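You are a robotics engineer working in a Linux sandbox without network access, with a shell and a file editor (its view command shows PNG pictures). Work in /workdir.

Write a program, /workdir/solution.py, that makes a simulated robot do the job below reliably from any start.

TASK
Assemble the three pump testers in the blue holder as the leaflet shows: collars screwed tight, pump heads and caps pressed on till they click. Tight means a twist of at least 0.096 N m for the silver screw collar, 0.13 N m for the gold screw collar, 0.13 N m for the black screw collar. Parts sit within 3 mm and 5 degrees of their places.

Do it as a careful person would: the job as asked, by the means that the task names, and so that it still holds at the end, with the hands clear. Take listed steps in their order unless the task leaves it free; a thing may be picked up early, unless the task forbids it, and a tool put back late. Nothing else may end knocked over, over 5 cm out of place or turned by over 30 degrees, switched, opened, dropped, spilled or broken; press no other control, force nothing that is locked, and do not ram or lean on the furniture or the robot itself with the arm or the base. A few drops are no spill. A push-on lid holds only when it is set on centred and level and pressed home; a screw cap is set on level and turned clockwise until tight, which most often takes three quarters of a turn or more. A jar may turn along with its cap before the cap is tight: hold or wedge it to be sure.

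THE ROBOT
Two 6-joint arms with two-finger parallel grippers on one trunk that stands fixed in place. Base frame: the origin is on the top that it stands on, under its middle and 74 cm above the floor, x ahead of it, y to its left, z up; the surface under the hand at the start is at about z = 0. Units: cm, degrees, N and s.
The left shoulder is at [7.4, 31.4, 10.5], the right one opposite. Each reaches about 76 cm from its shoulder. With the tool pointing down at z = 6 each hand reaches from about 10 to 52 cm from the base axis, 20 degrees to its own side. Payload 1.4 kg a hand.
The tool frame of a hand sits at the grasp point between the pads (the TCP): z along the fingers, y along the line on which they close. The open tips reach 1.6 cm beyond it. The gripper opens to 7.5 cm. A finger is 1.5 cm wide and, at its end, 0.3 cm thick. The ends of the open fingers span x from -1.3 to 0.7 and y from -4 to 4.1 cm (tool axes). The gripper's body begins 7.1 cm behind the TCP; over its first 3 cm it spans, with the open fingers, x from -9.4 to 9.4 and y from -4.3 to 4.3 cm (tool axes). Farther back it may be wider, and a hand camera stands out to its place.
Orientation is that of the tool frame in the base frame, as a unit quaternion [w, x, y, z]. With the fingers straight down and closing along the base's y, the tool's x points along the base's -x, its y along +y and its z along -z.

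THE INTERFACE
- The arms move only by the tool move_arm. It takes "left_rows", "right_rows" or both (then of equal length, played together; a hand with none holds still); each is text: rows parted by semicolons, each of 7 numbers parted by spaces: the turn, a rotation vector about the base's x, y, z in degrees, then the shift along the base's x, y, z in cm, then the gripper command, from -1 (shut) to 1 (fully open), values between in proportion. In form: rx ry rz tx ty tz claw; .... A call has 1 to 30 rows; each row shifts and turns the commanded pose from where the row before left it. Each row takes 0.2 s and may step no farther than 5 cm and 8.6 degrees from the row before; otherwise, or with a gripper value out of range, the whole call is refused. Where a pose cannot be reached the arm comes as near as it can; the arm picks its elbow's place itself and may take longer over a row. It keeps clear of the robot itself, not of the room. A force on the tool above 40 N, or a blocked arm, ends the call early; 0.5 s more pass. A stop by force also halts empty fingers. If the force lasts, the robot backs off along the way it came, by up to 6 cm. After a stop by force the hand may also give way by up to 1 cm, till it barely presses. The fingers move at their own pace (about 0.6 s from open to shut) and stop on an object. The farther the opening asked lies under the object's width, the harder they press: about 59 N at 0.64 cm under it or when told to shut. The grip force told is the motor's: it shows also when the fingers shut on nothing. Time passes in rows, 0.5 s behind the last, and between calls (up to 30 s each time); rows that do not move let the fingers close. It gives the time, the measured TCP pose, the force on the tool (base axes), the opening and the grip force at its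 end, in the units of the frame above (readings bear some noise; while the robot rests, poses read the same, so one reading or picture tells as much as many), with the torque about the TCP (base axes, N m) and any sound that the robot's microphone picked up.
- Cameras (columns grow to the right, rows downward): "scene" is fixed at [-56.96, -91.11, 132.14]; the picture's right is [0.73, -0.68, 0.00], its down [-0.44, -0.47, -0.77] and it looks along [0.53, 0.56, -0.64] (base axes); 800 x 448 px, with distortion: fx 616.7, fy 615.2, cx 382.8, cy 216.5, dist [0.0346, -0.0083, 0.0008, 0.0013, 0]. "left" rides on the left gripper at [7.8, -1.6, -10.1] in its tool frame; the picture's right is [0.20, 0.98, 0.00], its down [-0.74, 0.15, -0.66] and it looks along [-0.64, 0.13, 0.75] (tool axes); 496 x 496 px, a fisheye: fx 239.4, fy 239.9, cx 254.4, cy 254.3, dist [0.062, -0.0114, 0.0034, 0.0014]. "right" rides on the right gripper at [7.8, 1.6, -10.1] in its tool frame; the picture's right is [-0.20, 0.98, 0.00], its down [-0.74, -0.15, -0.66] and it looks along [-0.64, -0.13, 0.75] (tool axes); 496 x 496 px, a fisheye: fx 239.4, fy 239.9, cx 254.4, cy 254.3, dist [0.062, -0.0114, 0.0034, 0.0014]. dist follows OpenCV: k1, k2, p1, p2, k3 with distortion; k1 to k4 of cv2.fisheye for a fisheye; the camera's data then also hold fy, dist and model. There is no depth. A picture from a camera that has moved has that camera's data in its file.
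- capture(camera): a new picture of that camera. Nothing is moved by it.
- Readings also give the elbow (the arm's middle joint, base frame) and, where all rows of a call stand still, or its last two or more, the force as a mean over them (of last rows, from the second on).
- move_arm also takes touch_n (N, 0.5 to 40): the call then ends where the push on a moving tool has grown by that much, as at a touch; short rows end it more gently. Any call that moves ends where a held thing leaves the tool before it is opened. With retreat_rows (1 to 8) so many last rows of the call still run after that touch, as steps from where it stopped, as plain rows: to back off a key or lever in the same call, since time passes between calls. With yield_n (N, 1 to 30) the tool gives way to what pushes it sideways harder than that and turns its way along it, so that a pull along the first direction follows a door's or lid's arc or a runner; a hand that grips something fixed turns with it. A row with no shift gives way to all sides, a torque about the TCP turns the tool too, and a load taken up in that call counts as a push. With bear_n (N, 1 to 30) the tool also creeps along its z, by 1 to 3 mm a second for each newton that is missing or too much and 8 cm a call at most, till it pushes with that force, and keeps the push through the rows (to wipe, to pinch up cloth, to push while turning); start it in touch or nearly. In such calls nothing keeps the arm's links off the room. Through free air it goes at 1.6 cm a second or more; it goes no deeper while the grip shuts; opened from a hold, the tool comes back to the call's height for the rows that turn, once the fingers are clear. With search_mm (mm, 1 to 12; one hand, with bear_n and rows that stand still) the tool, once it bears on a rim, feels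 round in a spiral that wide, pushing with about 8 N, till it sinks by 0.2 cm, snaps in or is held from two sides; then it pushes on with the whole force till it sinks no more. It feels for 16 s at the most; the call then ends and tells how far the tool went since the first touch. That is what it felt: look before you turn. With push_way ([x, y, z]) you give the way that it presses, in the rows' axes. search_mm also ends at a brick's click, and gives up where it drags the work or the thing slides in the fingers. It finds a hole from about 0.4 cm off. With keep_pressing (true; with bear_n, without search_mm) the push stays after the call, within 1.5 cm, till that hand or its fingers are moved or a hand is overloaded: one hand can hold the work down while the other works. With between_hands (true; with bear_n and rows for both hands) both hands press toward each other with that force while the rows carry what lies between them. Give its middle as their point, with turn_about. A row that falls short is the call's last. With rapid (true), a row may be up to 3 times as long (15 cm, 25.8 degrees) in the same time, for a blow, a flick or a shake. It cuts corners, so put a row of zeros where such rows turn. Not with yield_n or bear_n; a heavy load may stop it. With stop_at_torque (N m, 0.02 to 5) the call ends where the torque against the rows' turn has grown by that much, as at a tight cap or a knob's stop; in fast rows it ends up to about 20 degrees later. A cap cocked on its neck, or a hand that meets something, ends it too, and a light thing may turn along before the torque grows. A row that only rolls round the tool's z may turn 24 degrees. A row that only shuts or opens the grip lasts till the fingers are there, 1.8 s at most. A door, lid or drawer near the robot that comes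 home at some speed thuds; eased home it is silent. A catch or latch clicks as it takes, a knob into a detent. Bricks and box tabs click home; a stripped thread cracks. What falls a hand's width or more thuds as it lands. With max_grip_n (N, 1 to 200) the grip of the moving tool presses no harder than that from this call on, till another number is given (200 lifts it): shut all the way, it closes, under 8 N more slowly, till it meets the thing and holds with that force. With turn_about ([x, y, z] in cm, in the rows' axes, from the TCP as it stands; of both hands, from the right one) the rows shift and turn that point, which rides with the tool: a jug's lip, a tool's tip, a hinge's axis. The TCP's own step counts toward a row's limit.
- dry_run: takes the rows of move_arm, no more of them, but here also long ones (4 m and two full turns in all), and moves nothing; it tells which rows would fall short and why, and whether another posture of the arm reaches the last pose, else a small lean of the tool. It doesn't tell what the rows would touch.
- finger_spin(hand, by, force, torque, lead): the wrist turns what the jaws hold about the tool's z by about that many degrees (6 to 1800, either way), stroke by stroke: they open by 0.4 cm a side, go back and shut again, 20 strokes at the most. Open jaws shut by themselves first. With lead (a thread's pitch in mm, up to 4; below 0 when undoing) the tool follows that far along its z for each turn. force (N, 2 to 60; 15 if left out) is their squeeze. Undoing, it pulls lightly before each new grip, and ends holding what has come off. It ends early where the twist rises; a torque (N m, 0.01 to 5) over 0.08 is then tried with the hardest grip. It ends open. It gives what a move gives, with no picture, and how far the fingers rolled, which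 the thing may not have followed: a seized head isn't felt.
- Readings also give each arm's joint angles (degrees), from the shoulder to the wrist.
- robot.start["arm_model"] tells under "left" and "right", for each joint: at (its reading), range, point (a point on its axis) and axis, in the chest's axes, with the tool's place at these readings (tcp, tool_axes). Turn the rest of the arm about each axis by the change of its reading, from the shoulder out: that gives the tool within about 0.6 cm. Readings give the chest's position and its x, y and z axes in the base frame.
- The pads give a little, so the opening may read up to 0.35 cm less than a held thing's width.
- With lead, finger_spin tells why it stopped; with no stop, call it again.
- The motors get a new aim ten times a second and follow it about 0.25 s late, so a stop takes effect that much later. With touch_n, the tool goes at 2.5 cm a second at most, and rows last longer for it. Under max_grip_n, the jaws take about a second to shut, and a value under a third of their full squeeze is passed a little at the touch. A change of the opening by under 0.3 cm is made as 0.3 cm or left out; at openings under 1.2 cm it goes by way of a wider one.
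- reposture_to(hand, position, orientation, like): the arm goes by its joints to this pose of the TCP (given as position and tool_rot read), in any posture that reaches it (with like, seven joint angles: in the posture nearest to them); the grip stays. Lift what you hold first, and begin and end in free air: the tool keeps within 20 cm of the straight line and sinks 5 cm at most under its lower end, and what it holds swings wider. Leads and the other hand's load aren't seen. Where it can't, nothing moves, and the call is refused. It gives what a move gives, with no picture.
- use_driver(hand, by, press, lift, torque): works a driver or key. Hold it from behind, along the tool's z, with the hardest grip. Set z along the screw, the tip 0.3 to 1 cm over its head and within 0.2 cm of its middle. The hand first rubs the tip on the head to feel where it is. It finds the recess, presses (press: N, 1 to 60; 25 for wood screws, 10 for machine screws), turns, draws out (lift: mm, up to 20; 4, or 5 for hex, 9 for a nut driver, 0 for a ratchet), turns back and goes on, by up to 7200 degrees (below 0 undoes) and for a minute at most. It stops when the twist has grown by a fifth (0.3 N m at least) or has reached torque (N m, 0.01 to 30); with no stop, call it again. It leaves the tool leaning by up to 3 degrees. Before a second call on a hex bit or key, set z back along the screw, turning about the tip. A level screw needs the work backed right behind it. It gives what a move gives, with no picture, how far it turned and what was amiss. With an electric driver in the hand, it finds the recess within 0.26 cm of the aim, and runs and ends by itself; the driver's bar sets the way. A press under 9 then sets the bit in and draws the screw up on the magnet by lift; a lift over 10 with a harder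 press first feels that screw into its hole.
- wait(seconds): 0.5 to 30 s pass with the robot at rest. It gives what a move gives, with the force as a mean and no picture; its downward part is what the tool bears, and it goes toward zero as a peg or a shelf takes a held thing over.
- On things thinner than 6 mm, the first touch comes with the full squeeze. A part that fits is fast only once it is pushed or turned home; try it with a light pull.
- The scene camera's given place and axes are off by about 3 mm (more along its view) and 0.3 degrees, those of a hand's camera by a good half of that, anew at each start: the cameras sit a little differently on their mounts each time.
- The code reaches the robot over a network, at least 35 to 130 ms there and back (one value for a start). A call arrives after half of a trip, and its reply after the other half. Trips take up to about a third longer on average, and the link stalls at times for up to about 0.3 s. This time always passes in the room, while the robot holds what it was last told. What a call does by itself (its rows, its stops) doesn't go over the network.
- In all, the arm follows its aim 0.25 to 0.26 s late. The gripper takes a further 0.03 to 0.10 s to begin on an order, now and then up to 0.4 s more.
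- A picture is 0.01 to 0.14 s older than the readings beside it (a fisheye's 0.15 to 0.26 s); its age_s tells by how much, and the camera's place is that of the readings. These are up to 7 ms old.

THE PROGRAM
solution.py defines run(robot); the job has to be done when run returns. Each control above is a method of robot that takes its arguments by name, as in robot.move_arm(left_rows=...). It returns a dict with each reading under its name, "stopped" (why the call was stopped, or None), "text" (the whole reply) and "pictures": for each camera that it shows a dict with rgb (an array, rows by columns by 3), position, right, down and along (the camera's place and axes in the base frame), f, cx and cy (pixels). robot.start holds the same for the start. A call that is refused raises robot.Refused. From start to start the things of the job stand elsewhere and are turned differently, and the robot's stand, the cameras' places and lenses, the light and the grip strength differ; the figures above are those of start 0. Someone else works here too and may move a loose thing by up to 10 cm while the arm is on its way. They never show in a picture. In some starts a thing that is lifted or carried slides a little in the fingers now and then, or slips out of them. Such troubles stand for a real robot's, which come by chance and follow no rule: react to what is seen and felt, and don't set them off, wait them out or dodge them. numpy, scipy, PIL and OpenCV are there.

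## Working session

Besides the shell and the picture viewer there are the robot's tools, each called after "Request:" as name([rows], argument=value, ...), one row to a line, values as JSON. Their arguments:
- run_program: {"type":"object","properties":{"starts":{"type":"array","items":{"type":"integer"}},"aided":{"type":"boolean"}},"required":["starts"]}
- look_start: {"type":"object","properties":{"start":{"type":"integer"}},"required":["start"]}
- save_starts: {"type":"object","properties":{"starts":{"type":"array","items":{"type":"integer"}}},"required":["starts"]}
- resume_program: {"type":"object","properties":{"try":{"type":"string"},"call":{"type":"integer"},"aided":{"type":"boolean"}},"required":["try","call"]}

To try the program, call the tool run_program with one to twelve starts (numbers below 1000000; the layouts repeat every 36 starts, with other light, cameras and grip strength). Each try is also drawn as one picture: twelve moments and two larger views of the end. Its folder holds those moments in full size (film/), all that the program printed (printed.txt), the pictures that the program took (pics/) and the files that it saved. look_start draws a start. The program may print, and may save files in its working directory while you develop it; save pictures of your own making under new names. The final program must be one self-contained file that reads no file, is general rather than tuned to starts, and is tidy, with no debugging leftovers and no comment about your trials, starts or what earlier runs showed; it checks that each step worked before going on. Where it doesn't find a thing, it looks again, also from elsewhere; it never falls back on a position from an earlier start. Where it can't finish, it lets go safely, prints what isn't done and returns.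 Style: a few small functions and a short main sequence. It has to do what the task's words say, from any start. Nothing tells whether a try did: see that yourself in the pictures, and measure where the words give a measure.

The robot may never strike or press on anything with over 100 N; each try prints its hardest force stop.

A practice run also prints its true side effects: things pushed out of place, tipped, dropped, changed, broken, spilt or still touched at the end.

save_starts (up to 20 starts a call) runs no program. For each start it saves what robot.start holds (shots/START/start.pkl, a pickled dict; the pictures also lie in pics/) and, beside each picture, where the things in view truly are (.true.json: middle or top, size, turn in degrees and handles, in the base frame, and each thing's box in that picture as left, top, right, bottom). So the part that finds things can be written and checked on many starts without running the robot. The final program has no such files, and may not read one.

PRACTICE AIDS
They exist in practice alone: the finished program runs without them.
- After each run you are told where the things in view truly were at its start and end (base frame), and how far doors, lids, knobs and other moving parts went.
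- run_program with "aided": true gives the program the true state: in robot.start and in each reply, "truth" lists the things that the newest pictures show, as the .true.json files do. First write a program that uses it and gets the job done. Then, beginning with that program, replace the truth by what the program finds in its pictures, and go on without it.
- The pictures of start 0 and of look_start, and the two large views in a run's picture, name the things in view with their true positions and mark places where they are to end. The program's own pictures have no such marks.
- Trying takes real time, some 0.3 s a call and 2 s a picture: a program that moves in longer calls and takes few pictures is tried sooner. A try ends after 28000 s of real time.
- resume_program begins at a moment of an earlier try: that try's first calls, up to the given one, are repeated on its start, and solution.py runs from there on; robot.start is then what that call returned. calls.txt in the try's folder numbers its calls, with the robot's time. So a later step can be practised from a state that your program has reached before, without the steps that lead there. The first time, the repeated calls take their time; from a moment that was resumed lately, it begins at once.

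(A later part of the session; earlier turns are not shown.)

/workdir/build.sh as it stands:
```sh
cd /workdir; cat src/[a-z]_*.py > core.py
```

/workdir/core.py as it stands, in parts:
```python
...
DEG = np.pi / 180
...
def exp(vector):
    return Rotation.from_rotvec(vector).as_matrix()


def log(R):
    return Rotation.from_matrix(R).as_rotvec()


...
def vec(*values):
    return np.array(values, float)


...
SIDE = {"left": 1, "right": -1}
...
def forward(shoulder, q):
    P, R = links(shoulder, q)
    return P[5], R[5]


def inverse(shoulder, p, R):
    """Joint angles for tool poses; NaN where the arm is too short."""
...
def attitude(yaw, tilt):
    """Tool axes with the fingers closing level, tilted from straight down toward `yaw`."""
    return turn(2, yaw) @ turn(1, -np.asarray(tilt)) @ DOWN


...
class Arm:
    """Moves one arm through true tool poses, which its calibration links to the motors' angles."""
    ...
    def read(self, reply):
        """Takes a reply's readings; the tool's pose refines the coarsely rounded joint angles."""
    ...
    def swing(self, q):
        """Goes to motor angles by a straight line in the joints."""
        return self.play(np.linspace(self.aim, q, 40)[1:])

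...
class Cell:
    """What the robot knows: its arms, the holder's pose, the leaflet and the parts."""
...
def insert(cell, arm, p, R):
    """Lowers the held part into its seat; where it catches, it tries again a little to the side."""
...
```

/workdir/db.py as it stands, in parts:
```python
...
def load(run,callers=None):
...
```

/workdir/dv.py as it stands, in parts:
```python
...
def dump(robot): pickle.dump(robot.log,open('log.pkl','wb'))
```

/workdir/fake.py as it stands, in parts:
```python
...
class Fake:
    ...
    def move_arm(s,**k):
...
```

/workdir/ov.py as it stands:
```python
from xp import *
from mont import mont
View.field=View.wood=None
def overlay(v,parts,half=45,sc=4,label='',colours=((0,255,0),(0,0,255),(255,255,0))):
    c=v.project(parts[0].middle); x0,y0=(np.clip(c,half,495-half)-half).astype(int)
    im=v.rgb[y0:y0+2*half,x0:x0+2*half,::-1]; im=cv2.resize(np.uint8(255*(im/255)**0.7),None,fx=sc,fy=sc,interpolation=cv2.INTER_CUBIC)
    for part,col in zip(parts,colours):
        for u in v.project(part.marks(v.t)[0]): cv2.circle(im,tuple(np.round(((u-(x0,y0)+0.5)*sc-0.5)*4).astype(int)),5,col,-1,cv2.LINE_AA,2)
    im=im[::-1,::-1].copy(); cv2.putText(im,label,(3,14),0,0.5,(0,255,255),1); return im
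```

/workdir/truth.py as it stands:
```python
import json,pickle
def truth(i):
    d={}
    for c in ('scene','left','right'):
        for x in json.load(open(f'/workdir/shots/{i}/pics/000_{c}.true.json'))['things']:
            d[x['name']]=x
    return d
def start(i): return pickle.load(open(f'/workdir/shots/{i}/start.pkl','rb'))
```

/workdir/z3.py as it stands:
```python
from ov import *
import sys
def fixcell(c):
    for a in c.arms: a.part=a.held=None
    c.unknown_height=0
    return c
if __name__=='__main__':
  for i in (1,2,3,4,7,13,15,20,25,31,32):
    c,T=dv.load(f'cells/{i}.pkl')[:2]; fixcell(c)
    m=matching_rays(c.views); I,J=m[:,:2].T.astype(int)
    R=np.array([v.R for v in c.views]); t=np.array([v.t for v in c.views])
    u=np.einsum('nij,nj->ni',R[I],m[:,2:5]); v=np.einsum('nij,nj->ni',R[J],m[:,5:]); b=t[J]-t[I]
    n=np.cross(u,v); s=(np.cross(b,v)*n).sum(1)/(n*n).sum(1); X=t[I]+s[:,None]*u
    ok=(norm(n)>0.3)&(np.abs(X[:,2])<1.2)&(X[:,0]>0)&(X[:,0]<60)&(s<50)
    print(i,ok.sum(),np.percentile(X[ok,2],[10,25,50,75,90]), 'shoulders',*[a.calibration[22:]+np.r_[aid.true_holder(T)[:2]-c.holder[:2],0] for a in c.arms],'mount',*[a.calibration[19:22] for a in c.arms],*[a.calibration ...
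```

View /workdir/runs/017_start8/film.png

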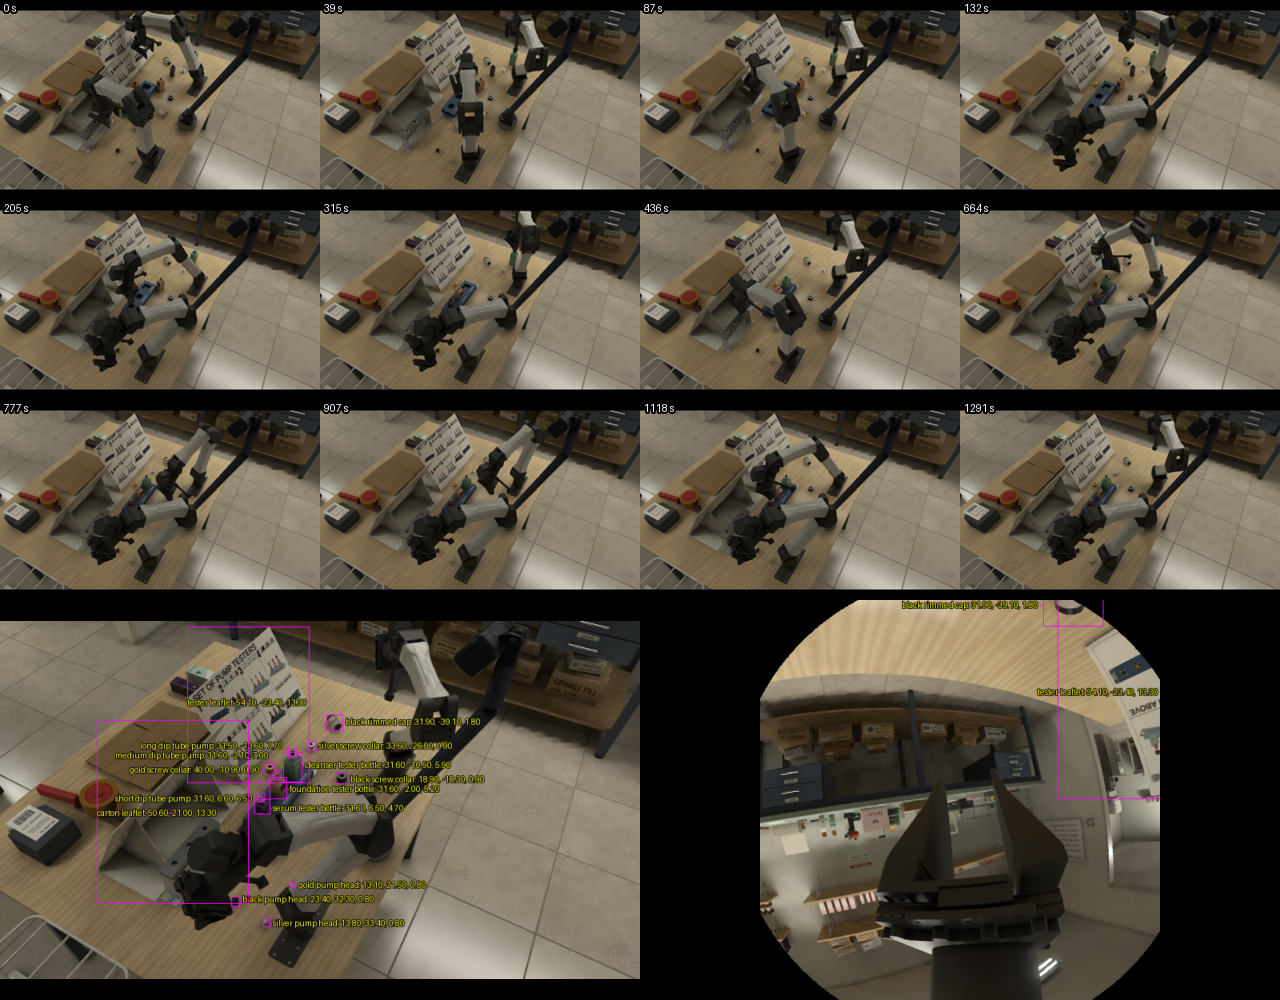

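```bash
cd /workdir; sed -n '60,200p' runs/017_start8/trace.txt | cut -c1-200; cat start0/pics/000_scene.true.json 2>/dev/null | head -c 600; ls shots | head -50; ls shots/0 shots/0/pics
```

```text
[96 156]    travel right [ 28.61 -17.59  28.14] miss [0.24 0.01 0.72] q [ 30.3  -10.19  78.98  79.47  92.7    7.4 ]
[98 157] look survey right
[98 157]   orient serum bottle 2.1
[98 157]   orient foundation bottle 7.3
[98 157]   orient cleanser bottle 3.1
[98 157]   orient serum cap 10.6
[98 157]   orient foundation cap 24.7
[98 157]   orient cleanser cap 32.4
[98 157] holder [30.26 -2.23 -0.  ] off [1.34 0.23 0.  ] leaflet [ 43.06 -23.73  -0.  ] 29
[98 157]    serum bottle [ 22.25 -30.23   4.1 ] T-B [ 0.11 -0.2   0.  ] tilt 0/0 2.1
[98 157]    foundation bottle [ 23.25 -15.73   4.6 ] T-B [-0.19  0.1   0.  ] tilt 0/0 7.3
[98 157]    cleanser bottle [ 14.75 -47.48   5.3 ] T-B [0.31 0.45 0.  ] tilt 0/0 3.1
[98 157]    serum pump [36.69 22.76  8.45] T-B [-0.03  0.01  0.05] tilt 0/0 0.0
[98 157]    foundation pump [36.7  34.76  7.95] T-B [-0.04  0.01  0.05] tilt 0/0 0.0
[98 157]    cleanser pump [36.69 28.76  7.25] T-B [-0.03  0.01  0.05] tilt 0/0 0.0
[98 157]    serum collar [ 17.5  -36.98   0.9 ] T-B [0.16 0.15 0.  ] tilt 0/0 0.0
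[98 157]    foundation collar [ 38.5  -11.23   0.9 ] T-B [0.16 0.1  0.  ] tilt 0/0 0.0
[98 157]    cleanser collar [ 14.5  -12.23   0.9 ] T-B [0.06 0.3  0.  ] tilt 0/0 0.0
[98 157]    serum head [12.5  33.52  0.8 ] T-B [-0.04 -0.35  0.  ] tilt 0/0 0.0
[98 157]    foundation head [11.75 21.52  0.8 ] T-B [ 0.01 -0.25  0.  ] tilt 0/0 OLD 0.0
[98 157]    cleanser head [22.25 32.27  0.8 ] T-B [-0.19 -0.2   0.  ] tilt 0/0 0.0
[98 157]    serum cap [20.25 14.52  1.45] T-B [ 0.01  0.05 -0.05] tilt 90/90 10.6
[98 157]    foundation cap [13.5   0.52  1.59] T-B [0.06 0.15 0.01] tilt 90/90 24.7
[98 157]    cleanser cap [ 30.5  -39.23   1.74] T-B [ 0.06 -0.1   0.06] tilt 90/90 32.4
[98 157] PICK serum bottle right at [ 22.25 -30.23   4.1 ] grasp 0 pitch 15 spin 90 score 0.99  T-B [ 0.11 -0.2   0.  ] tilt 0/0
[99 184]    travel right [ 22.31 -30.46  10.87] miss [ 0.31  0.14 -0.3 ] q [  -2.29  -24.7   125.48   79.39   74.19 -108.3 ]
[101 185] look approach right
[101 185]   fit locate serum bottle score 0.62 paint 0.72 moved [0.08 0.06 0.  ] rot [ 0.   0.  -4.3] T-B [ 0.03 -0.26  0.  ] (along 0.26 across 0.04) tilt 0/0
[101 185]   orient serum bottle 2.1
[105 189]    settle approach [ 22.37 -30.4   10.87] miss [-0.01 -0.12  0.08] rot [-0.15  0.06  0.13]
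[106 190]    line approach [ 22.37 -30.4    6.27] f 0 miss [ 0.06 -0.07 -0.09] rot [-0.06  0.63  0.29] F [0.2 0.6 2.1] w 4.2 
[109 193]    settle approach [ 22.37 -30.4    5.87] miss [-0.04  0.01  0.04] rot [-0.15  0.15 -0.11]
[110 195]    grip pick (0, 35) w 2.97 f 33.9
[112 196] look pick right
[112 196]   fit pick serum bottle score 0.47 paint 0.86 moved [-0.01 -0.02 -0.  ] rot [0. 0. 0.] T-B [-0.   -0.46  0.1 ] (along 0.45 across 0.09) tilt 2/0
[113 198]    line pick [ 22.44 -30.51   7.34] f 0 miss [-0.1  -0.1   0.26] rot [-0.02  0.04 -0.04] F [-0.8  0.5 -3.5] w 2.97 
[114 199]    line pick [ 22.44 -30.51  10.84] f 0 miss [-0.03  0.14  0.35] rot [-0.03 -0.26  0.13] F [ 0.   0.1 -2.6] w 2.97 
[115 202]    travel right [30.29  5.92 11.44] miss [0.05 0.27 0.28] q [ 55.78  31.79  64.91  65.92  79.61 -34.3 ]
[117 204] look carry right
[117 204]   fit check_hold serum bottle score 0.54 paint 0.58 moved [-0.01 -0.04  0.11] rot [-2.41 -0.02  0.01] T-B [-0.07 -0.49  0.2 ] (along 0.49 across 0.07) tilt 1/2
[117 204]   fit check_hold serum bottle score 0.53 paint 0.58 moved [ 0.   -0.04  0.1 ] rot [-2.56 -0.02  0.01] T-B [-0.08 -0.49  0.21] (along 0.49 across 0.08) tilt 1/3
[117 204]   as_seen carry shift [-0.05  0.03  0.08] edges 86
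[122 208]    settle insert [30.23  5.95 11.52] miss [0.09 0.02 0.1 ] rot [ 0.25 -0.25  0.14]
[123 210]    line insert [30.23  5.95  9.82] f 0 miss [0.04 0.26 0.56] rot [ 0.7  -0.44  0.35] F [ 3.   2.1 -0.9] w 2.97 
[127 213]    settle insert [30.23  5.95  9.62] miss [-0.02 -0.02  0.04] rot [ 0.07 -0.11  0.12]
[128 214]     step z 9.28 miss [0.26 0.36 0.31] rot [ 0.82 -0.58  0.08] F [ 0.6  0.3 -1.2]
[129 215]     step z 8.94 miss [0.22 0.3  0.1 ] rot [ 0.54 -0.4   0.08] F [ 1.1  1.6 -0.1]
[130 216]     step z 8.60 miss [ 0.25  0.32 -0.15] rot [ 0.56 -0.42  0.06] F [2.4 1.6 5.6]
[131 217]     step z 8.26 miss [ 0.19  0.35 -0.47] rot [ 0.45 -0.35  0.16] F [2.3 3.5 8.3]
[131 217]    sink -> 2.21
[132 218]    line insert [30.23  5.95  9.72] f 0 miss [0.21 0.08 0.17] rot [ 0.43 -0.32 -0.17] F [-2.1 -4.5 -2.3] w 2.97 
[137 224]    settle insert [30.23  6.11  9.62] miss [-0.05 -0.05 -0.33] rot [-0.14  0.19 -0.12]
[138 225]     step z 9.28 miss [0.07 0.07 0.02] rot [ 0.14  0.09 -0.1 ] F [2.2 2.4 2.1]
[139 226]     step z 8.94 miss [0.14 0.16 0.09] rot [ 0.36 -0.06 -0.1 ] F [ 0.8 -0.2  1.1]
[140 226]     step z 8.60 miss [ 0.1   0.1  -0.19] rot [ 0.29 -0.01 -0.1 ] F [1.7 1.6 2.3]
[141 227]     step z 8.26 miss [ 0.08  0.12 -0.58] rot [-0.05  0.23 -0.08] F [3.1 3.9 4.1]
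[141 227]    sink -> 2.32
[142 228]    line insert [30.23  6.11  9.72] f 0 miss [ 0.2   0.23 -0.09] rot [ 0.39 -0.16 -0.2 ] F [-1.6 -2.5 -1.3] w 2.97 
[144 229] look insert right
[144 229]   fit check_hold serum bottle score 0.55 paint 0.60 moved [ 0.   -0.04  0.12] rot [-2.41 -0.01  0.01] T-B [-0.06 -0.56  0.12] (along 0.56 across 0.06) tilt 1/3
[144 229]   fit check_hold serum bottle score 0.55 paint 0.60 moved [ 0.   -0.04  0.12] rot [-2.47 -0.01  0.01] T-B [-0.06 -0.56  0.12] (along 0.56 across 0.06) tilt 1/3
[149 234]    settle insert [30.23  5.79  9.62] miss [0.35 0.34 0.02] rot [ 0.83 -0.3  -0.29]
[150 235]     step z 9.28 miss [ 0.03  0.15 -0.36] rot [ 0.19  0.02 -0.15] F [2.8 2.5 0.8]
[150 235]    sink -> 3.12
[151 236]    line insert [30.23  5.79  9.72] f 0 miss [0.13 0.1  0.11] rot [ 0.21 -0.1   0.14] F [-0.6 -0.7 -0.2] w 2.97 
[156 241]    settle insert [30.39  5.95  9.62] miss [0.1  0.24 0.32] rot [ 0.71 -0.27  0.19]
[157 242]     step z 9.28 miss [0.17 0.2  0.15] rot [ 0.61 -0.21  0.08] F [5.  6.5 0.9]
[158 243]     step z 8.94 miss [ 0.02  0.22 -0.  ] rot [ 0.53 -0.14  0.16] F [4.1 6.2 1.4]
[159 244]     step z 8.60 miss [ 0.11  0.14 -0.29] rot [0.27 0.03 0.1 ] F [5.6 6.9 3.5]
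[160 245]     step z 8.26 miss [ 0.13  0.14 -0.5 ] rot [ 0.18 -0.02  0.11] F [3.4 6.  8.2]
[160 245]    sink -> 2.24
[161 246]    line insert [30.39  5.95  9.72] f 0 miss [0.04 0.15 0.1 ] rot [ 0.19 -0.09 -0.07] F [-1.6 -2.4 -1.9] w 2.97 
[166 251]    settle insert [30.07  5.95  9.62] miss [0.13 0.14 0.09] rot [ 0.25 -0.03 -0.05]
[167 252]     step z 9.28 miss [-0.02 -0.03  0.21] rot [0.05 0.2  0.07] F [-4.1 -6.  -3.6]
[168 253]     step z 8.94 miss [-0.04 -0.04 -0.12] rot [ 0.03  0.23 -0.03] F [1.7 2.1 0.9]
[169 254]     step z 8.60 miss [-0.13 -0.23 -0.34] rot [-0.32  0.56  0.01] F [5.7 6.8 2. ]
[170 255]     step z 8.26 miss [-0.21 -0.13 -0.55] rot [-0.5   0.34  0.25] F [3.3 4.2 6.5]
[170 255]    sink -> 2.29
[171 256]    line insert [30.07  5.95  9.72] f 0 miss [-0.06  0.02  0.16] rot [ 0.02  0.06 -0.01] F [-3.1 -4.4 -2.7] w 2.97 
[176 261]    settle insert [30.39  6.11  9.62] miss [-0.06 -0.03 -0.12] rot [-0.15  0.19  0.08]
[177 262]     step z 9.28 miss [-0.15 -0.18 -0.1 ] rot [-0.29  0.28  0.06] F [-1.5 -3.2 -2. ]
[178 263]     step z 8.94 miss [-0.18 -0.28 -0.22] rot [-0.35  0.44  0.  ] F [2.8 3.6 0.1]
[179 264]     step z 8.60 miss [-0.14 -0.2  -0.21] rot [-0.21  0.31  0.03] F [ 3.   4.  -0.1]
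[180 265]     step z 8.26 miss [-0.1  -0.18 -0.2 ] rot [-0.24  0.13  0.04] F [2.8 4.4 0.1]
[181 266]     step z 7.92 miss [-0.13 -0.2  -0.09] rot [-0.29  0.17  0.06] F [3.1 5.4 0.2]
[181 266]    sink -> 1.49
[182 267]    line insert [30.51  6.28  6.52] f 3 miss [0.04 0.02 0.39] rot [ 0.25 -0.3   0.05] F [0.9 1.4 3.2] w 2.97 
[183 268]    line release [30.5   6.29  6.14] f 0 miss [-0.05 -0.03 -0.11] rot [-0.14  0.07  0.04] F [-0.4  1.8 -0.1] w 2.97 
[184 270]    grip release (4.17,) w 4.17 f 0.0
[185 271]    line shift [30.55  6.28 10.23] f 0 miss [-0.02 -0.01 -0.02] rot [-0.22  0.18 -0.09] F [-2.6 -2.7 -1.7] w 4.17 
[187 272] look seat right
[187 272]   as_seen confirm shift [-0.02 -0.02  0.08] edges 75
[187 272]   fit confirm serum bottle score 0.49 paint 0.52 moved [ 0.16 -0.03 -0.05] rot [0. 0. 0.] T-B [-0.05 -0.05 -0.03] (along 0.05 across 0.05) tilt 0/0
[187 272] DONE serum bottle hops 6 time 115 T-B [ 0.09 -0.1   0.  ] tilt 0/0
[187 272] PICK foundation bottle right at [ 23.25 -15.73   4.6 ] grasp 0 pitch 15 spin 0 score 0.99  T-B [-0.19  0.1   0.  ] tilt 0/0
[188 275]    travel right [ 23.15 -15.94  11.87] miss [-0.   -0.08 -0.46] q [ 39.43 -16.5  117.9   59.9   81.38 -25.8 ]
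[190 276] look approach right
[190 276]   fit locate foundation bottle score 0.50 paint 0.52 moved [0.05 0.22 0.  ] rot [ 0.  0. -5.] T-B [-0.23 -0.12  0.  ] (along 0.21 across 0.16) tilt 0/0
[190 276]   orient foundation bottle 2.6
[192 279]    settle approach [ 23.18 -15.72  11.87] miss [ 0.01 -0.04  0.01] rot [-0.15  0.02 -0.01]
[193 280]    line approach [ 23.18 -15.72   7.27] f 0 miss [-0.04  0.03 -0.29] rot [-0.08  0.22  0.11] F [0.2 0.6 0.9] w 4.65 
[196 283]    settle approach [ 23.18 -15.72   6.87] miss [0.07 0.07 0.03] rot [-0.18  0.15  0.47]
[197 285]    grip pick (0, 35) w 3.46 f 33.7
[199 286] look pick right
[199 286]   fit pick foundation bottle score 0.39 paint 0.76 moved [-0.19 -0.12  0.  ] rot [0. 0. 0.] T-B [-0.1  -0.02 -0.  ] (along 0.07 across 0.07) tilt 0/0
[200 287]    line pick [ 23.09 -15.77   8.35] f 0 miss [0.49 0.33 0.43] rot [ 0.77 -0.9  -0.18] F [ 1.1  0.9 -4.4] w 3.46 
[201 289]    line pick [ 23.09 -15.77  11.85] f 0 miss [0.24 0.25 0.54] rot [ 0.67 -0.59 -0.04] F [ 1.1 -0.1 -1.9] w 3.46 
[202 292]    travel right [30.14 -2.34 12.45] miss [0.78 0.29 0.08] q [49.7  16.01 84.7  65.19 99.6  47.5 ]
[204 293] look carry right
[204 293]   fit check_hold foundation bottle score 0.46 paint 0.50 moved [ 0.04 -0.01  0.16] rot [ 0.02 -1.85  0.02] T-B [-0.33 -0.04 -0.09] (along 0.33 across -0.04) tilt 0/1
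[204 293]   fit check_hold foundation bottle score 0.50 paint 0.50 moved [0.01 0.   0.28] rot [ 0.01 -0.47  0.  ] T-B [-0.3  -0.05 -0.21] (along 0.30 across -0.05) tilt 0/1
[204 293]   as_seen carry shift [ 0.21 -0.03 -0.04] edges 131
[208 296]    settle insert [30.35 -2.37 12.41] miss [-0.09 -0.07 -0.03] rot [-0.29  0.03  0.32]
[209 298]    line insert [30.35 -2.37 10.71] f 0 miss [0.06 0.12 0.15] rot [ 0.33 -0.    0.17] F [ 2.5  1.8 -0.2] w 3.46 
[211 299]    settle insert [30.35 -2.37 10.51] miss [ 0.03 -0.02  0.01] rot [ 0.1 -0.2  0.2]
[212 300]     step z 10.17 miss [-0.09 -0.11 -0.23] rot [-0.1   0.08  0.31] F [ 1.5  1.4 -0.4]
[213 301]     step z 9.83 miss [-0.   -0.09 -0.03] rot [-0.02  0.    0.04] F [ 1.1  2.6 -0.5]
[214 302]     step z 9.49 miss [-0.06  0.   -0.18] rot [-0.05 -0.1   0.54] F [1.3 1.3 1.8]
[215 303]     step z 9.15 miss [ 0.02 -0.04 -0.17] rot [-0.04 -0.07  0.08] F [ 0.9  1.5 -0.4]
[216 303]     step z 8.81 miss [-0.   -0.05 -0.08] rot [-0.15 -0.02  0.42] F [2.8 1.4 1.5]
[216 303]    sink -> 1.48
[217 305]    line insert [30.36 -2.33  7.41] f 3 miss [0.15 0.04 0.12] rot [ 0.38 -0.45  0.09] F [0.7 1.7 5.5] w 3.46 
[218 306]    line release [30.26 -2.32  7.29] f 0 miss [-0.03 -0.06 -0.05] rot [-0.12  0.06  0.19] F [ 1.2  0.8 -0.3] w 3.46 
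[219 307]    grip release (4.66,) w 4.65 f 0.1
[220 308]    line shift [30.29 -2.24 11.36] f 0 miss [0.03 0.1  0.23] rot [ 0.53 -0.42  0.05] F [ 1.  -0.2 -1.7] w 4.65 
[222 309] look seat right
[222 309]   as_seen confirm shift [0.11 0.06 0.03] edges 134
[222 309]   fit confirm foundation bottle score 0.52 paint 0.30 moved [-0.01 -0.04  0.15] rot [0. 0. 0.] T-B [-0.1  -0.12 -0.18] (along 0.10 across -0.12) tilt 0/0
[222 309] DONE foundation bottle hops 1 time 37 T-B [ 0.  -0.1  0. ] tilt 0/0
[222 309] PICK cleanser bottle right at [ 14.75 -47.48   5.3 ] grasp 0 pitch 15 spin 0 score 0.99  T-B [0.31 0.45 0.  ] tilt 0/0
[223 315]    travel right [ 14.52 -47.5   13.27] miss [-0.04  0.17 -0.27] q [-65.28 -18.76 116.33  72.58  74.48 -70.  ]
[225 316] look approach right
[225 316]   fit locate cleanser bottle score 0.54 paint 0.54 moved [0.84 0.6  0.  ] rot [ 0.    0.   -1.88] T-B [-0.53 -0.15  0.  ] (along 0.54 across -0.10) tilt 0/0
[225 316]   orient cleanser bottle 2.5
[230 321]    settle approach [ 15.36 -46.9   13.27] miss [-0.    0.16 -0.06] rot [-0.22 -0.09  0.16]
[231 322]    line approach [ 15.36 -46.9    8.67] f 0 miss [ 0.04  0.05 -0.2 ] rot [ 0.59  0.19 -0.09] F [-0.7 -1.8  0.9] w 5.35 
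[233 324]    settle approach [ 15.36 -46.9    8.27] miss [ 0.03 -0.02  0.05] rot [ 0.03 -0.21 -0.19]
[234 326]    grip pick (0, 35) w 4.2 f 32.7
[236 327] look pick right
[236 327]   fit pick cleanser bottle score 0.42 paint 0.84 moved [-0.14  0.04 -0.  ] rot [0. 0. 0.] T-B [-0.39 -0.12 -0.  ] (along 0.40 across -0.10) tilt 0/0
[237 329]    line pick [ 15.37 -46.95   9.75] f 0 miss [ 0.35 -0.5   0.39] rot [-1.   -0.64  0.11] F [-0.6  0.6 -3.9] w 4.2 
0
1
10
11
12
13
14
15
16
17
18
19
2
20
21
22
23
24
25
26
27
28
29
3
30
31
32
33
34
35
4
5
6
7
8
9
shots/0:
pics
start.pkl

shots/0/pics:
000_left.json
000_left.png
000_left.true.json
000_right.json
000_right.png
000_right.true.json
000_scene.json
000_scene.png
000_scene.true.json
```

```bash
cd /workdir; sh build.sh; time python3 z3.py 2>&1 | cut -c1-220
```

```text
1 12 [-0.04 -0.02  0.46  0.72  0.91] shoulders [ 0.04 -0.13  0.21] [1.82 0.06 0.24] mount [-0.25  0.04  0.04] [-0.    0.04 -0.12] [-0.23 -0.01 -0.01] [0.26 0.28 0.21]
2 13 [-0.69 -0.61  0.35  0.76  1.01] shoulders [ 0.36 -0.23  0.69] [-1.11 -0.44  0.08] mount [ 0.28  0.05 -0.17] [ 0.    0.04 -0.18] [-0.42 -0.01 -0.05] [ 0.14 -0.15 -0.14]
3 28 [0.26 0.63 0.94 1.03 1.07] shoulders [-0.56 -0.22  0.9 ] [ 1.33 -0.15  0.25] mount [ 0.14 -0.17 -0.05] [-0.01  0.18 -0.3 ] [-0.41 -0.04  0.03] [-0.08  0.03 -0.04]
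4 28 [-0.19  0.49  0.71  0.86  1.03] shoulders [ 1.17 -0.23  0.29] [-1.07 -0.34 -0.39] mount [-0.07  0.01 -0.17] [-0.3   0.11 -0.14] [ 0.04 -0.01 -0.01] [ 0.3  -0.09 -0.16]
7 24 [-0.1   0.3   0.57  0.99  1.03] shoulders [ 0.53 -0.38 -0.06] [-1.    0.16  0.3 ] mount [ 0.28  0.   -0.1 ] [-0.05 -0.12 -0.09] [-0.01  0.    0.01] [0.33 0.15 0.16]
13 29 [-0.43  0.26  0.49  0.84  0.96] shoulders [ 0.97 -0.14 -0.03] [ 1.9  -0.22 -0.29] mount [-0.14  0.14  0.14] [-0.03 -0.02 -0.16] [ 0.   -0.06 -0.09] [-0.53 -0.08 -0.05]
15 36 [-0.24  0.28  0.62  0.8   0.95] shoulders [0.37 0.23 0.2 ] [ 0.5  -0.39  0.03] mount [ 0.09  0.05 -0.26] [ 0.01  0.12 -0.09] [-0.22 -0.03 -0.07] [ 0.2   0.01 -0.  ]
20 22 [-0.25  0.08  0.64  0.78  0.82] shoulders [-0.27  0.19  0.16] [0.76 0.42 0.39] mount [-0.01  0.29  0.04] [-0.02  0.18 -0.06] [-0.05  0.01 -0.13] [-0.04  0.11  0.01]
25 18 [0.42 0.51 0.71 0.96 1.07] shoulders [-1.2   0.24  0.37] [-0.53  0.18  1.21] mount [-0.19  0.2   0.01] [ 0.2  -0.02 -0.21] [ 0.22  0.06 -0.04] [0.03 0.11 0.08]
31 11 [-0.11  0.29  0.53  0.67  0.91] shoulders [ 0.3  -0.21  0.18] [ 0.38 -0.18  0.22] mount [ 0.07 -0.   -0.14] [-0.08 -0.06  0.04] [-0.24  0.14  0.16] [0.25 0.02 0.08]
32 21 [0.45 0.55 0.59 0.73 0.93] shoulders [-0.67  0.09  0.45] [0.38 0.2  0.4 ] mount [ 0.25  0.05 -0.31] [ 0.1  -0.19  0.05] [-0.29 -0.12 -0.14] [0.06 0.01 0.09]
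real	0m16.894s
user	0m24.918s
sys	0m1.071s
```

```bash
cd /workdir; cat > j1.py <<'E'
from core import *
import pickle,sys
np.set_printoptions(linewidth=220,suppress=True,precision=2)
from truth import start
def series(run,st):
    L=pickle.load(open(f'runs/{run}/log.pkl','rb'))
    class Rb: pass
    r=Rb(); r.start=start(st)
    arms={n:Arm(r,n) for n in SIDE}; cmd={n:forward(a.nominal,a.motors) for n,a in arms.items()}
    out={n:[] for n in SIDE}
    for e in L:
        if e['name']=='capture': continue
        for n,a in arms.items():
            before=a.motors.copy(); a.read(e['r'])
            rows=e['args'].get(n+'_rows')
            path=[]
            if rows:
                p,R=cmd[n]
                for row in rows.split(';'):
                    v=np.array(row.split(),float); p=p+v[3:6]; R=exp(v[:3]*DEG)@R; path.append(inverse(a.nominal,p,R))
                cmd[n]=p,R
                if e['r']['stopped']: cmd[n]=forward(a.nominal,a.motors)
            out[n].append(dict(n=e['n'],name=e['name'],moved=bool(rows),path=np.array(path),aim=inverse(a.nominal,*cmd[n]),before=before,q=a.motors.copy(),F=a.force,M=a.moment,w=a.width,clock=e['r']['clock']))
    return out
if __name__=='__main__':
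    o=series(sys.argv[1],int(sys.argv[2]))[sys.argv[3]]
    last=None
    for e in o:
        if int(sys.argv[4])<=e['n']<=int(sys.argv[5]):
            print(e['n'],e['name'][0],len(e['path']),'daim',(e['aim']-last)/DEG,'dq',(e['q']-e['before'])/DEG,'lag',(e['aim']-e['q'])/DEG)
        last=e['aim']
E
python3 j1.py 017_start8 8 right 99 184
```

```text
99 m 13 daim [ -32.42  -14.08   48.3    -1.13  -19.09 -115.78] dq [ -32.55  -14.49   46.5    -0.01  -18.44 -115.6 ] lag [ 0.05  0.31  0.5  -1.15 -0.42 -0.13]
100 w 0 daim [0. 0. 0. 0. 0. 0.] dq [-0.    0.01  0.01 -0.    0.   -0.  ] lag [ 0.05  0.3   0.49 -1.14 -0.42 -0.13]
102 m 3 daim [ 0.56  0.25  0.67 -1.62 -0.71  5.04] dq [ 0.3   0.39  0.4  -1.68 -0.9   4.1 ] lag [ 0.3   0.16  0.76 -1.08 -0.23  0.81]
103 m 1 daim [-0.93 -1.21  0.19 -0.51  0.35  0.42] dq [-0.72 -0.68  0.21 -0.63  0.12  0.6 ] lag [ 0.09 -0.37  0.74 -0.96  0.    0.63]
104 m 1 daim [ 0.77  0.61  0.08  0.52  0.12 -0.31] dq [ 0.12 -0.07  0.37 -0.08 -0.12  0.  ] lag [ 0.73  0.31  0.46 -0.36  0.24  0.32]
105 m 1 daim [ 0.37  0.11 -0.97 -0.08 -0.12  0.  ] dq [ 0.8   0.36 -0.16 -0.09  0.    0.2 ] lag [ 0.3   0.07 -0.35 -0.34  0.12  0.13]
106 m 5 daim [ -0.55   0.76  10.7  -11.     0.53  -0.48] dq [ -0.07  -0.2   10.2  -10.51   0.07   0.1 ] lag [-0.18  1.02  0.15 -0.84  0.57 -0.45]
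107 m 1 daim [-0.12  0.15  0.83 -0.99 -0.46 -0.01] dq [-0.15  0.19  0.78 -1.   -0.05  0.  ] lag [-0.15  0.98  0.2  -0.83  0.17 -0.46]
108 m 1 daim [-0.2   0.64 -0.77  0.48 -0.05 -0.48] dq [ 0.12  0.92  0.02 -0.02  0.09 -0.1 ] lag [-0.47  0.69 -0.58 -0.33  0.03 -0.84]
109 m 1 daim [-0.22 -0.93 -0.08 -0.02  0.09 -0.37] dq [-0.33 -0.   -0.2   0.01 -0.07 -0.7 ] lag [-0.35 -0.24 -0.47 -0.36  0.19 -0.51]
110 m 4 daim [0. 0. 0. 0. 0. 0.] dq [-0.4  -0.   -0.01 -0.   -0.   -0.3 ] lag [ 0.05 -0.23 -0.46 -0.35  0.19 -0.21]
111 w 0 daim [0. 0. 0. 0. 0. 0.] dq [0. 0. 0. 0. 0. 0.] lag [ 0.05 -0.23 -0.46 -0.35  0.19 -0.21]
113 m 3 daim [-0.07 -0.54 -3.15  4.13 -0.07  0.04] dq [ 0.34 -0.3  -2.68  2.83 -0.03  0.3 ] lag [-0.36 -0.46 -0.94  0.95  0.15 -0.48]
114 m 4 daim [-0.33 -0.32 -7.79  8.03  0.35 -0.34] dq [-0.84 -0.12 -7.7   8.23  0.04 -0.69] lag [ 0.15 -0.66 -1.03  0.75  0.46 -0.12]
115 m 14 daim [ 58.91  57.57 -62.52 -10.81   6.15  71.06] dq [ 58.9   56.01 -61.8  -10.53   6.29  70.49] lag [ 0.16  0.9  -1.74  0.46  0.32  0.44]
116 w 0 daim [0. 0. 0. 0. 0. 0.] dq [-0.06  0.03  0.01 -0.01 -0.11  0.  ] lag [ 0.22  0.87 -1.75  0.47  0.44  0.44]
118 m 1 daim [ 0.41  0.51 -0.51  0.66  0.36  0.42] dq [ 0.26  0.51 -0.41  0.18  0.22  0.39] lag [ 0.37  0.87 -1.85  0.95  0.59  0.47]
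119 m 1 daim [-0.32  0.07 -1.39  0.82 -0.35  0.3 ] dq [ 0.03  0.12 -1.71  0.77 -0.01  0.5 ] lag [ 0.02  0.82 -1.52  1.    0.25  0.27]
120 m 1 daim [-0.35 -1.02  0.63 -0.51 -0.01 -0.21] dq [-0.22 -0.01 -0.36  0.25 -0.09  0.  ] lag [-0.1  -0.19 -0.54  0.23  0.33  0.06]
121 m 2 daim [ 0.55  1.18  0.37  0.25 -0.09  0.  ] dq [ 0.21  0.26  0.37 -0.1  -0.1   0.  ] lag [ 0.24  0.73 -0.54  0.59  0.34  0.06]
122 m 2 daim [ 0.04 -1.07  0.13 -0.1   0.57  0.  ] dq [ 0.1   0.02  0.01  0.19  0.3  -0.  ] lag [ 0.17 -0.36 -0.42  0.29  0.61  0.06]
123 m 3 daim [-0.28 -0.76  4.87 -4.73  0.03 -0.41] dq [-0.19 -0.33  5.41 -4.57  0.09  0.  ] lag [ 0.08 -0.79 -0.96  0.14  0.54 -0.35]
124 m 2 daim [ 0.24 -0.02 -0.91 -0.46 -0.3   0.41] dq [ 0.09 -0.1  -0.93 -0.33 -0.1   0.1 ] lag [ 0.23 -0.71 -0.94  0.    0.34 -0.03]
125 m 2 daim [ 0.03 -0.38  1.41  0.5  -0.1  -0.42] dq [ 0.1  -0.09  0.31  0.2   0.   -0.3 ] lag [ 0.17 -1.01  0.16  0.29  0.24 -0.15]
126 m 1 daim [-0.27 -0.14  0.36  0.2   0.    0.21] dq [-0.1   0.02  0.18  0.17  0.1   0.1 ] lag [-0.01 -1.16  0.34  0.33  0.14 -0.03]
127 m 1 daim [ 0.26 -0.28  0.39 -0.67  0.1   0.1 ] dq [ 0.01 -0.05  0.09 -0.18 -0.11  0.  ] lag [ 0.24 -1.4   0.63 -0.16  0.35  0.06]
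128 m 1 daim [-0.14 -0.2   1.15 -0.97 -0.11  0.  ] dq [ 0.04 -0.1   1.5  -0.5   0.02 -0.  ] lag [ 0.06 -1.5   0.28 -0.63  0.22  0.07]
129 m 1 daim [ 0.01 -0.02  0.8  -0.76  0.02 -0.  ] dq [ 0.   -0.27  0.73 -0.79  0.    0.  ] lag [ 0.07 -1.25  0.35 -0.61  0.24  0.06]
130 m 3 daim [ 0.    2.23  0.81 -0.78  0.    0.  ] dq [ 0.02 -0.04  0.27 -0.2  -0.01  0.  ] lag [ 0.06  1.02  0.88 -1.19  0.25  0.06]
131 m 1 daim [-0.15 -0.01  0.79 -0.78 -0.01  0.  ] dq [-0.09 -0.18  0.33 -0.29 -0.    0.  ] lag [-0.    1.18  1.35 -1.68  0.25  0.06]
132 m 3 daim [ 0.31  0.11 -5.39  4.57  0.02 -0.31] dq [ 0.23  0.6  -2.82  2.18 -0.01 -0.1 ] lag [ 0.08  0.69 -1.22  0.71  0.28 -0.15]
133 m 1 daim [-0.19  0.33 -0.28 -1.26 -0.03  0.21] dq [-0.14  0.14 -0.09 -0.51  0.01 -0.  ] lag [ 0.02  0.88 -1.42 -0.04  0.23  0.07]
134 m 2 daim [ 0.29 -2.34  1.04  0.53  0.01 -0.  ] dq [ 0.1  -0.07 -0.28  0.2   0.1   0.  ] lag [ 0.21 -1.39 -0.09  0.29  0.14  0.06]
135 m 4 daim [0.04 2.34 0.78 0.2  0.1  0.  ] dq [ 0.04  0.65  0.76  0.29 -0.12  0.  ] lag [ 0.21  0.3  -0.07  0.2   0.36  0.06]
136 m 4 daim [-0.27 -2.16 -1.74 -0.59 -0.12  0.  ] dq [-0.08 -0.22 -1.39 -0.18  0.09  0.  ] lag [ 0.02 -1.64 -0.43 -0.21  0.15  0.06]
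137 m 1 daim [ 0.26 -0.28  0.76  0.64  0.09  0.  ] dq [ 0.04 -0.48  0.11  0.3   0.02 -0.  ] lag [ 0.24 -1.44  0.22  0.14  0.22  0.07]
138 m 2 daim [-0.09  0.9   1.53 -1.65  0.02 -0.  ] dq [ 0.09 -0.14  1.75 -1.33  0.1   0.1 ] lag [ 0.05 -0.4  -0.01 -0.19  0.14 -0.03]
139 m 2 daim [-0.07  0.9   0.78 -0.77  0.1   0.1 ] dq [ 0.01  0.03  0.88 -0.63 -0.    0.01] lag [-0.03  0.47 -0.11 -0.32  0.25  0.06]
140 m 1 daim [-0.   -0.02  0.8  -0.77 -0.    0.01] dq [-0.01  0.05  0.06 -0.21  0.   -0.  ] lag [-0.03  0.4   0.63 -0.88  0.24  0.06]
141 m 1 daim [ 0.   -0.93  0.8  -0.78  0.   -0.  ] dq [-0.02 -0.56  0.79 -0.63  0.01 -0.01] lag [-0.    0.04  0.64 -1.03  0.24  0.07]
142 m 2 daim [-0.08  1.04 -4.41  4.66 -0.52  0.02] dq [ 0.    0.49 -3.01  3.09 -0.1  -0.1 ] lag [-0.09  0.58 -0.76  0.54 -0.18  0.18]
143 w 0 daim [0. 0. 0. 0. 0. 0.] dq [ 0.01  0.01 -0.   -0.01 -0.   -0.  ] lag [-0.09  0.57 -0.76  0.55 -0.18  0.19]
145 m 2 daim [-0.19 -2.53  2.23 -1.89  0.42 -0.12] dq [-0.15 -0.41  0.8  -0.6   0.08  0.2 ] lag [-0.14 -1.55  0.67 -0.74  0.16 -0.14]
146 m 1 daim [-0.1  -0.12  0.46 -0.53  0.08 -0.32] dq [-0.11 -0.19  0.41 -0.4   0.   -0.  ] lag [-0.13 -1.48  0.73 -0.87  0.24 -0.46]
147 m 2 daim [ 0.21  2.02 -1.58  1.04  0.   -0.31] dq [ 0.07  0.12 -0.53  0.16  0.01 -0.5 ] lag [ 0.01  0.42 -0.32  0.    0.23 -0.28]
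148 m 2 daim [-0.16 -1.98  1.53 -1.17  0.01  0.28] dq [-0.14 -0.3   1.56 -0.94 -0.02  0.  ] lag [-0.02 -1.25 -0.35 -0.22  0.27 -0.  ]
149 m 2 daim [ 0.33  1.84 -0.96  1.88 -0.02  0.  ] dq [ 0.24  0.19 -0.89  1.52  0.02  0.1 ] lag [ 0.08  0.4  -0.42  0.15  0.22 -0.1 ]
150 m 1 daim [-0.27 -0.82  1.18 -1.88  0.02  0.1 ] dq [-0.26 -0.09  0.1  -0.71 -0.12 -0.1 ] lag [ 0.07 -0.33  0.66 -1.03  0.36  0.09]
151 m 2 daim [-0.01  0.9  -1.52  1.39 -0.57  0.36] dq [ 0.1   0.05 -0.03 -0.   -0.    0.4 ] lag [-0.04  0.52 -0.83  0.36 -0.21  0.06]
152 m 1 daim [-0.11  0.43 -0.44 -0.27  0.45 -0.61] dq [-0.13  0.63 -0.6  -0.02  0.11 -0.1 ] lag [-0.02  0.32 -0.67  0.11  0.13 -0.45]
153 m 2 daim [ 0.26 -1.64 -0.25 -0.02  0.11  0.39] dq [ 0.28 -0.07 -1.18  0.4   0.11 -0.  ] lag [-0.05 -1.25  0.27 -0.3   0.14 -0.06]
154 m 3 daim [-0.39  1.87  0.38  0.4  -0.58 -0.  ] dq [-0.35  0.06  0.19 -0.08 -0.22 -0.09] lag [-0.09  0.55  0.45  0.18 -0.22  0.03]
155 m 1 daim [ 0.28  0.16  0.36 -0.08  0.4  -0.09] dq [ 0.19  0.13  0.81 -0.01  0.1   0.1 ] lag [-0.    0.58  0.01  0.1   0.08 -0.16]
156 m 1 daim [-0.2   0.03 -0.66 -0.01  0.1   0.1 ] dq [-0.13  0.26 -0.11  0.12  0.01 -0.  ] lag [-0.08  0.35 -0.54 -0.02  0.17 -0.06]
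157 m 2 daim [ 0.24 -1.96  1.4  -1.07  0.01 -0.  ] dq [ 0.11 -0.19  0.69 -0.61 -0.   -0.  ] lag [ 0.04 -1.42  0.16 -0.47  0.18 -0.06]
158 m 1 daim [-0.21 -0.03  0.83 -0.79 -0.   -0.  ] dq [-0.18  0.01  0.4  -0.51 -0.01 -0.1 ] lag [ 0.01 -1.46  0.58 -0.76  0.19  0.03]
159 m 1 daim [ 0.22 -0.03  0.82 -0.78 -0.01 -0.1 ] dq [ 0.16 -0.4   0.79 -0.71  0.02  0.1 ] lag [ 0.07 -1.09  0.62 -0.84  0.16 -0.16]
160 m 3 daim [-0.11  1.61  0.78 -0.78  0.02  0.1 ] dq [-0.03 -0.1   0.43 -0.37 -0.09  0.  ] lag [-0.01  0.62  0.97 -1.24  0.27 -0.07]
161 m 3 daim [-0.2   0.12 -4.28  3.74 -0.62 -0.55] dq [-0.13  0.29 -2.41  2.2  -0.13 -0.29] lag [-0.07  0.45 -0.9   0.3  -0.22 -0.32]
162 m 2 daim [ 0.52 -2.13  1.8  -0.93  0.4   1.12] dq [ 0.25 -0.4   0.69 -0.11  0.12  0.5 ] lag [ 0.2  -1.28  0.22 -0.52  0.06  0.3 ]
163 m 1 daim [ 0.18  0.81 -0.4  -0.43  0.12 -0.37] dq [ 0.21 -0.11  0.19 -0.3   0.09  0.  ] lag [ 0.16 -0.36 -0.38 -0.64  0.08 -0.07]
164 m 1 daim [-0.14  0.91 -0.53  0.5   0.09  0.  ] dq [-0.05 -0.02  0.1  -0.19 -0.02  0.01] lag [ 0.07  0.57 -1.01  0.05  0.2  -0.08]
165 m 1 daim [ 0.13  0.07 -0.23 -0.19 -0.02  0.01] dq [ 0.09  0.17 -0.47 -0.02  0.1  -0.  ] lag [ 0.12  0.47 -0.77 -0.12  0.07 -0.07]
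166 m 2 daim [-0.11 -1.89  1.31 -0.02  0.1  -0.  ] dq [-0.   -0.25  0.67  0.   -0.1   0.  ] lag [ 0.01 -1.17 -0.12 -0.14  0.28 -0.07]
167 m 3 daim [-0.17  1.76  0.33 -1.21 -0.1   0.  ] dq [-0.    0.14  0.84 -1.28  0.1   0.1 ] lag [-0.15  0.45 -0.63 -0.07  0.08 -0.18]
168 m 1 daim [ 0.16  0.14  0.55 -0.07  0.1   0.1 ] dq [ 0.    0.02 -0.01 -0.03 -0.   -0.1 ] lag [ 0.01  0.56 -0.07 -0.12  0.18  0.03]
169 m 2 daim [ 0.01 -1.78  1.07 -1.5  -0.   -0.1 ] dq [ 0.08 -0.13  0.51 -0.87  0.11  0.1 ] lag [-0.06 -1.09  0.49 -0.74  0.07 -0.18]
170 m 3 daim [-0.24  1.59  0.77 -0.77 -0.62  0.1 ] dq [-0.31 -0.17  0.58 -0.44 -0.3  -0.  ] lag [ 0.    0.67  0.68 -1.08 -0.26 -0.07]
171 m 3 daim [ 0.24  0.11 -4.    4.37 -0.   -0.5 ] dq [ 0.07  0.35 -2.29  2.54  0.01 -0.2 ] lag [ 0.17  0.43 -1.03  0.75 -0.26 -0.37]
172 m 1 daim [-0.44  0.83 -1.08  0.27  0.44  0.29] dq [-0.22  0.71 -1.52  0.47  0.01 -0.1 ] lag [-0.05  0.55 -0.59  0.55  0.17  0.03]
173 m 1 daim [ 0.26 -0.89  0.74 -0.61  0.01 -0.1 ] dq [ 0.34  0.03 -0.1   0.08  0.18  0.1 ] lag [-0.12 -0.36  0.25 -0.15 -0.   -0.18]
174 m 2 daim [-0.36  0.94  0.27  0.08 -0.5   0.1 ] dq [-0.37  0.28  0.22 -0.06 -0.31 -0.09] lag [-0.12  0.31  0.3  -0.   -0.2   0.02]
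175 m 2 daim [ 0.22 -1.72  0.13 -0.06  0.39 -0.09] dq [ 0.08 -0.09  0.39 -0.02  0.11 -0.  ] lag [ 0.03 -1.33  0.04 -0.04  0.08 -0.07]
176 m 2 daim [-0.06 -0.23 -0.9  -0.02  0.11 -0.  ] dq [-0.02 -0.23 -0.49  0.13  0.01  0.  ] lag [-0.02 -1.33 -0.37 -0.19  0.19 -0.08]
177 m 3 daim [ 0.11  1.79  1.23 -1.23  0.01  0.  ] dq [ 0.01  0.15  0.61 -0.93 -0.   -0.  ] lag [ 0.08  0.31  0.26 -0.49  0.2  -0.07]
178 m 2 daim [-0.   -1.73  0.83 -0.79 -0.   -0.  ] dq [ 0.08  0.06  0.39 -0.59  0.11  0.  ] lag [-0.01 -1.49  0.69 -0.69  0.09 -0.07]
179 m 1 daim [-0.05 -0.03  0.82 -0.79  0.11  0.  ] dq [-0.03 -0.01  0.8  -0.6  -0.03  0.01] lag [-0.03 -1.51  0.71 -0.88  0.22 -0.08]
180 m 1 daim [-0.01 -0.01  0.79 -0.77 -0.03  0.01] dq [-0.06 -0.    0.79 -0.71 -0.18 -0.01] lag [ 0.01 -1.52  0.7  -0.95  0.37 -0.07]
181 m 1 daim [-0.09  0.    0.77 -0.76 -0.18 -0.01] dq [-0.02 -0.02  1.08 -1.11  0.01 -0.  ] lag [-0.06 -1.49  0.4  -0.6   0.19 -0.07]
182 m 4 daim [ 0.01  3.3   2.8  -1.99  0.17 -0.41] dq [-0.02  0.94  2.71 -2.92 -0.09 -0.  ] lag [-0.03  0.86  0.48  0.33  0.44 -0.47]
183 m 2 daim [-0.02 -1.34 -0.69 -0.39 -0.25  0.4 ] dq [-0.04 -0.09 -0.08  0.01 -0.02  0.01] lag [-0.02 -0.39 -0.12 -0.07  0.22 -0.08]
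184 m 2 daim [0. 0. 0. 0. 0. 0.] dq [-0.04  0.01  0.02  0.02  0.01 -0.  ] lag [ 0.02 -0.39 -0.14 -0.09  0.2  -0.08]
```

```bash
cd /workdir; cat > solution.py <<'E'
import sys;sys.path.insert(0,'/workdir')
from core import *
import pickle
def run(robot):
    cell=Cell(robot); A=cell.arms; out=[]
    for arm in A: arm.swing(arm.aim - vec(0, 28, 0, 0, 0, 0) * DEG)
    for arm in A: arm.swing(vec(-10*arm.side,-42,120,55,90,0)*DEG)
    base={}
    for arm in A:
        base[arm]=inverse(arm.nominal,vec(30,arm.side*(16 if arm.side<0 else 22),30),attitude(-arm.side*0.3,0.25)); arm.swing(base[arm])
    def go(tag,offs):
        k={}
        for arm in A:
            aims=base[arm]+np.array(offs)*DEG*np.ones((1,6))
            p,R=forward(arm.nominal,np.vstack([arm.aim,aims]))
            steps=np.c_[log(R[1:]@R[:-1].transpose(0,2,1))/DEG,np.diff(p,axis=0)]
            k[arm.name+'_rows']=';'.join(' '.join(f'{v:.4f}' for v in (*s,1)) for s in steps); arm.aim=aims[-1]
        r=robot.move_arm(**k)
        for arm in A: arm.read(r)
        out.append((tag,np.array(offs)*np.ones((1,6)),[(arm.motors-base[arm])/DEG for arm in A],r['clock'],r['stopped']))
    S=vec(1,1,-1,1,1,1)
    rng=np.random.default_rng(1)
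    for x in np.r_[np.arange(0,2.6,0.15),np.arange(2.4,-1,-0.15)]: go('stair',[x*S])
    for k in range(10):
        d=rng.uniform(-.4,.4,6); go('same',[d-1.5*S,d-2.5*S,d-2.5*S,d-1.25*S,d,d])
    for k in range(10):
        d=rng.uniform(-.4,.4,6); go('sameslow',[d-1.5*S,d-2.5*S,d-2.5*S]+[d+s*S for s in (-1.6,-.8,-.4,-.2,-.1,0,0)])
    for amp in (0.8,1.3,2.0):
      for k in range(8):
        d=rng.uniform(-.6,.6,6); go(f'steady{amp}',[d]+[d+amp*S*(-1)**i for i in range(10)]+[d])
    for k in range(10):
        d=rng.uniform(-.6,.6,6); go('decay',[d]+[d+2.0*0.87**i*S*(-1)**i for i in range(16)]+[d])
    for k in range(10):
        d=rng.uniform(-.6,.6,6); go('decay2',[d]+[d+1.6*0.82**(i//2)*S*(-1)**(i//2) for i in range(20)]+[d])
    pickle.dump(out,open('exp.pkl','wb'))
    print([o[4] for o in out if o[4]])
E
```

```text
(no output)
```

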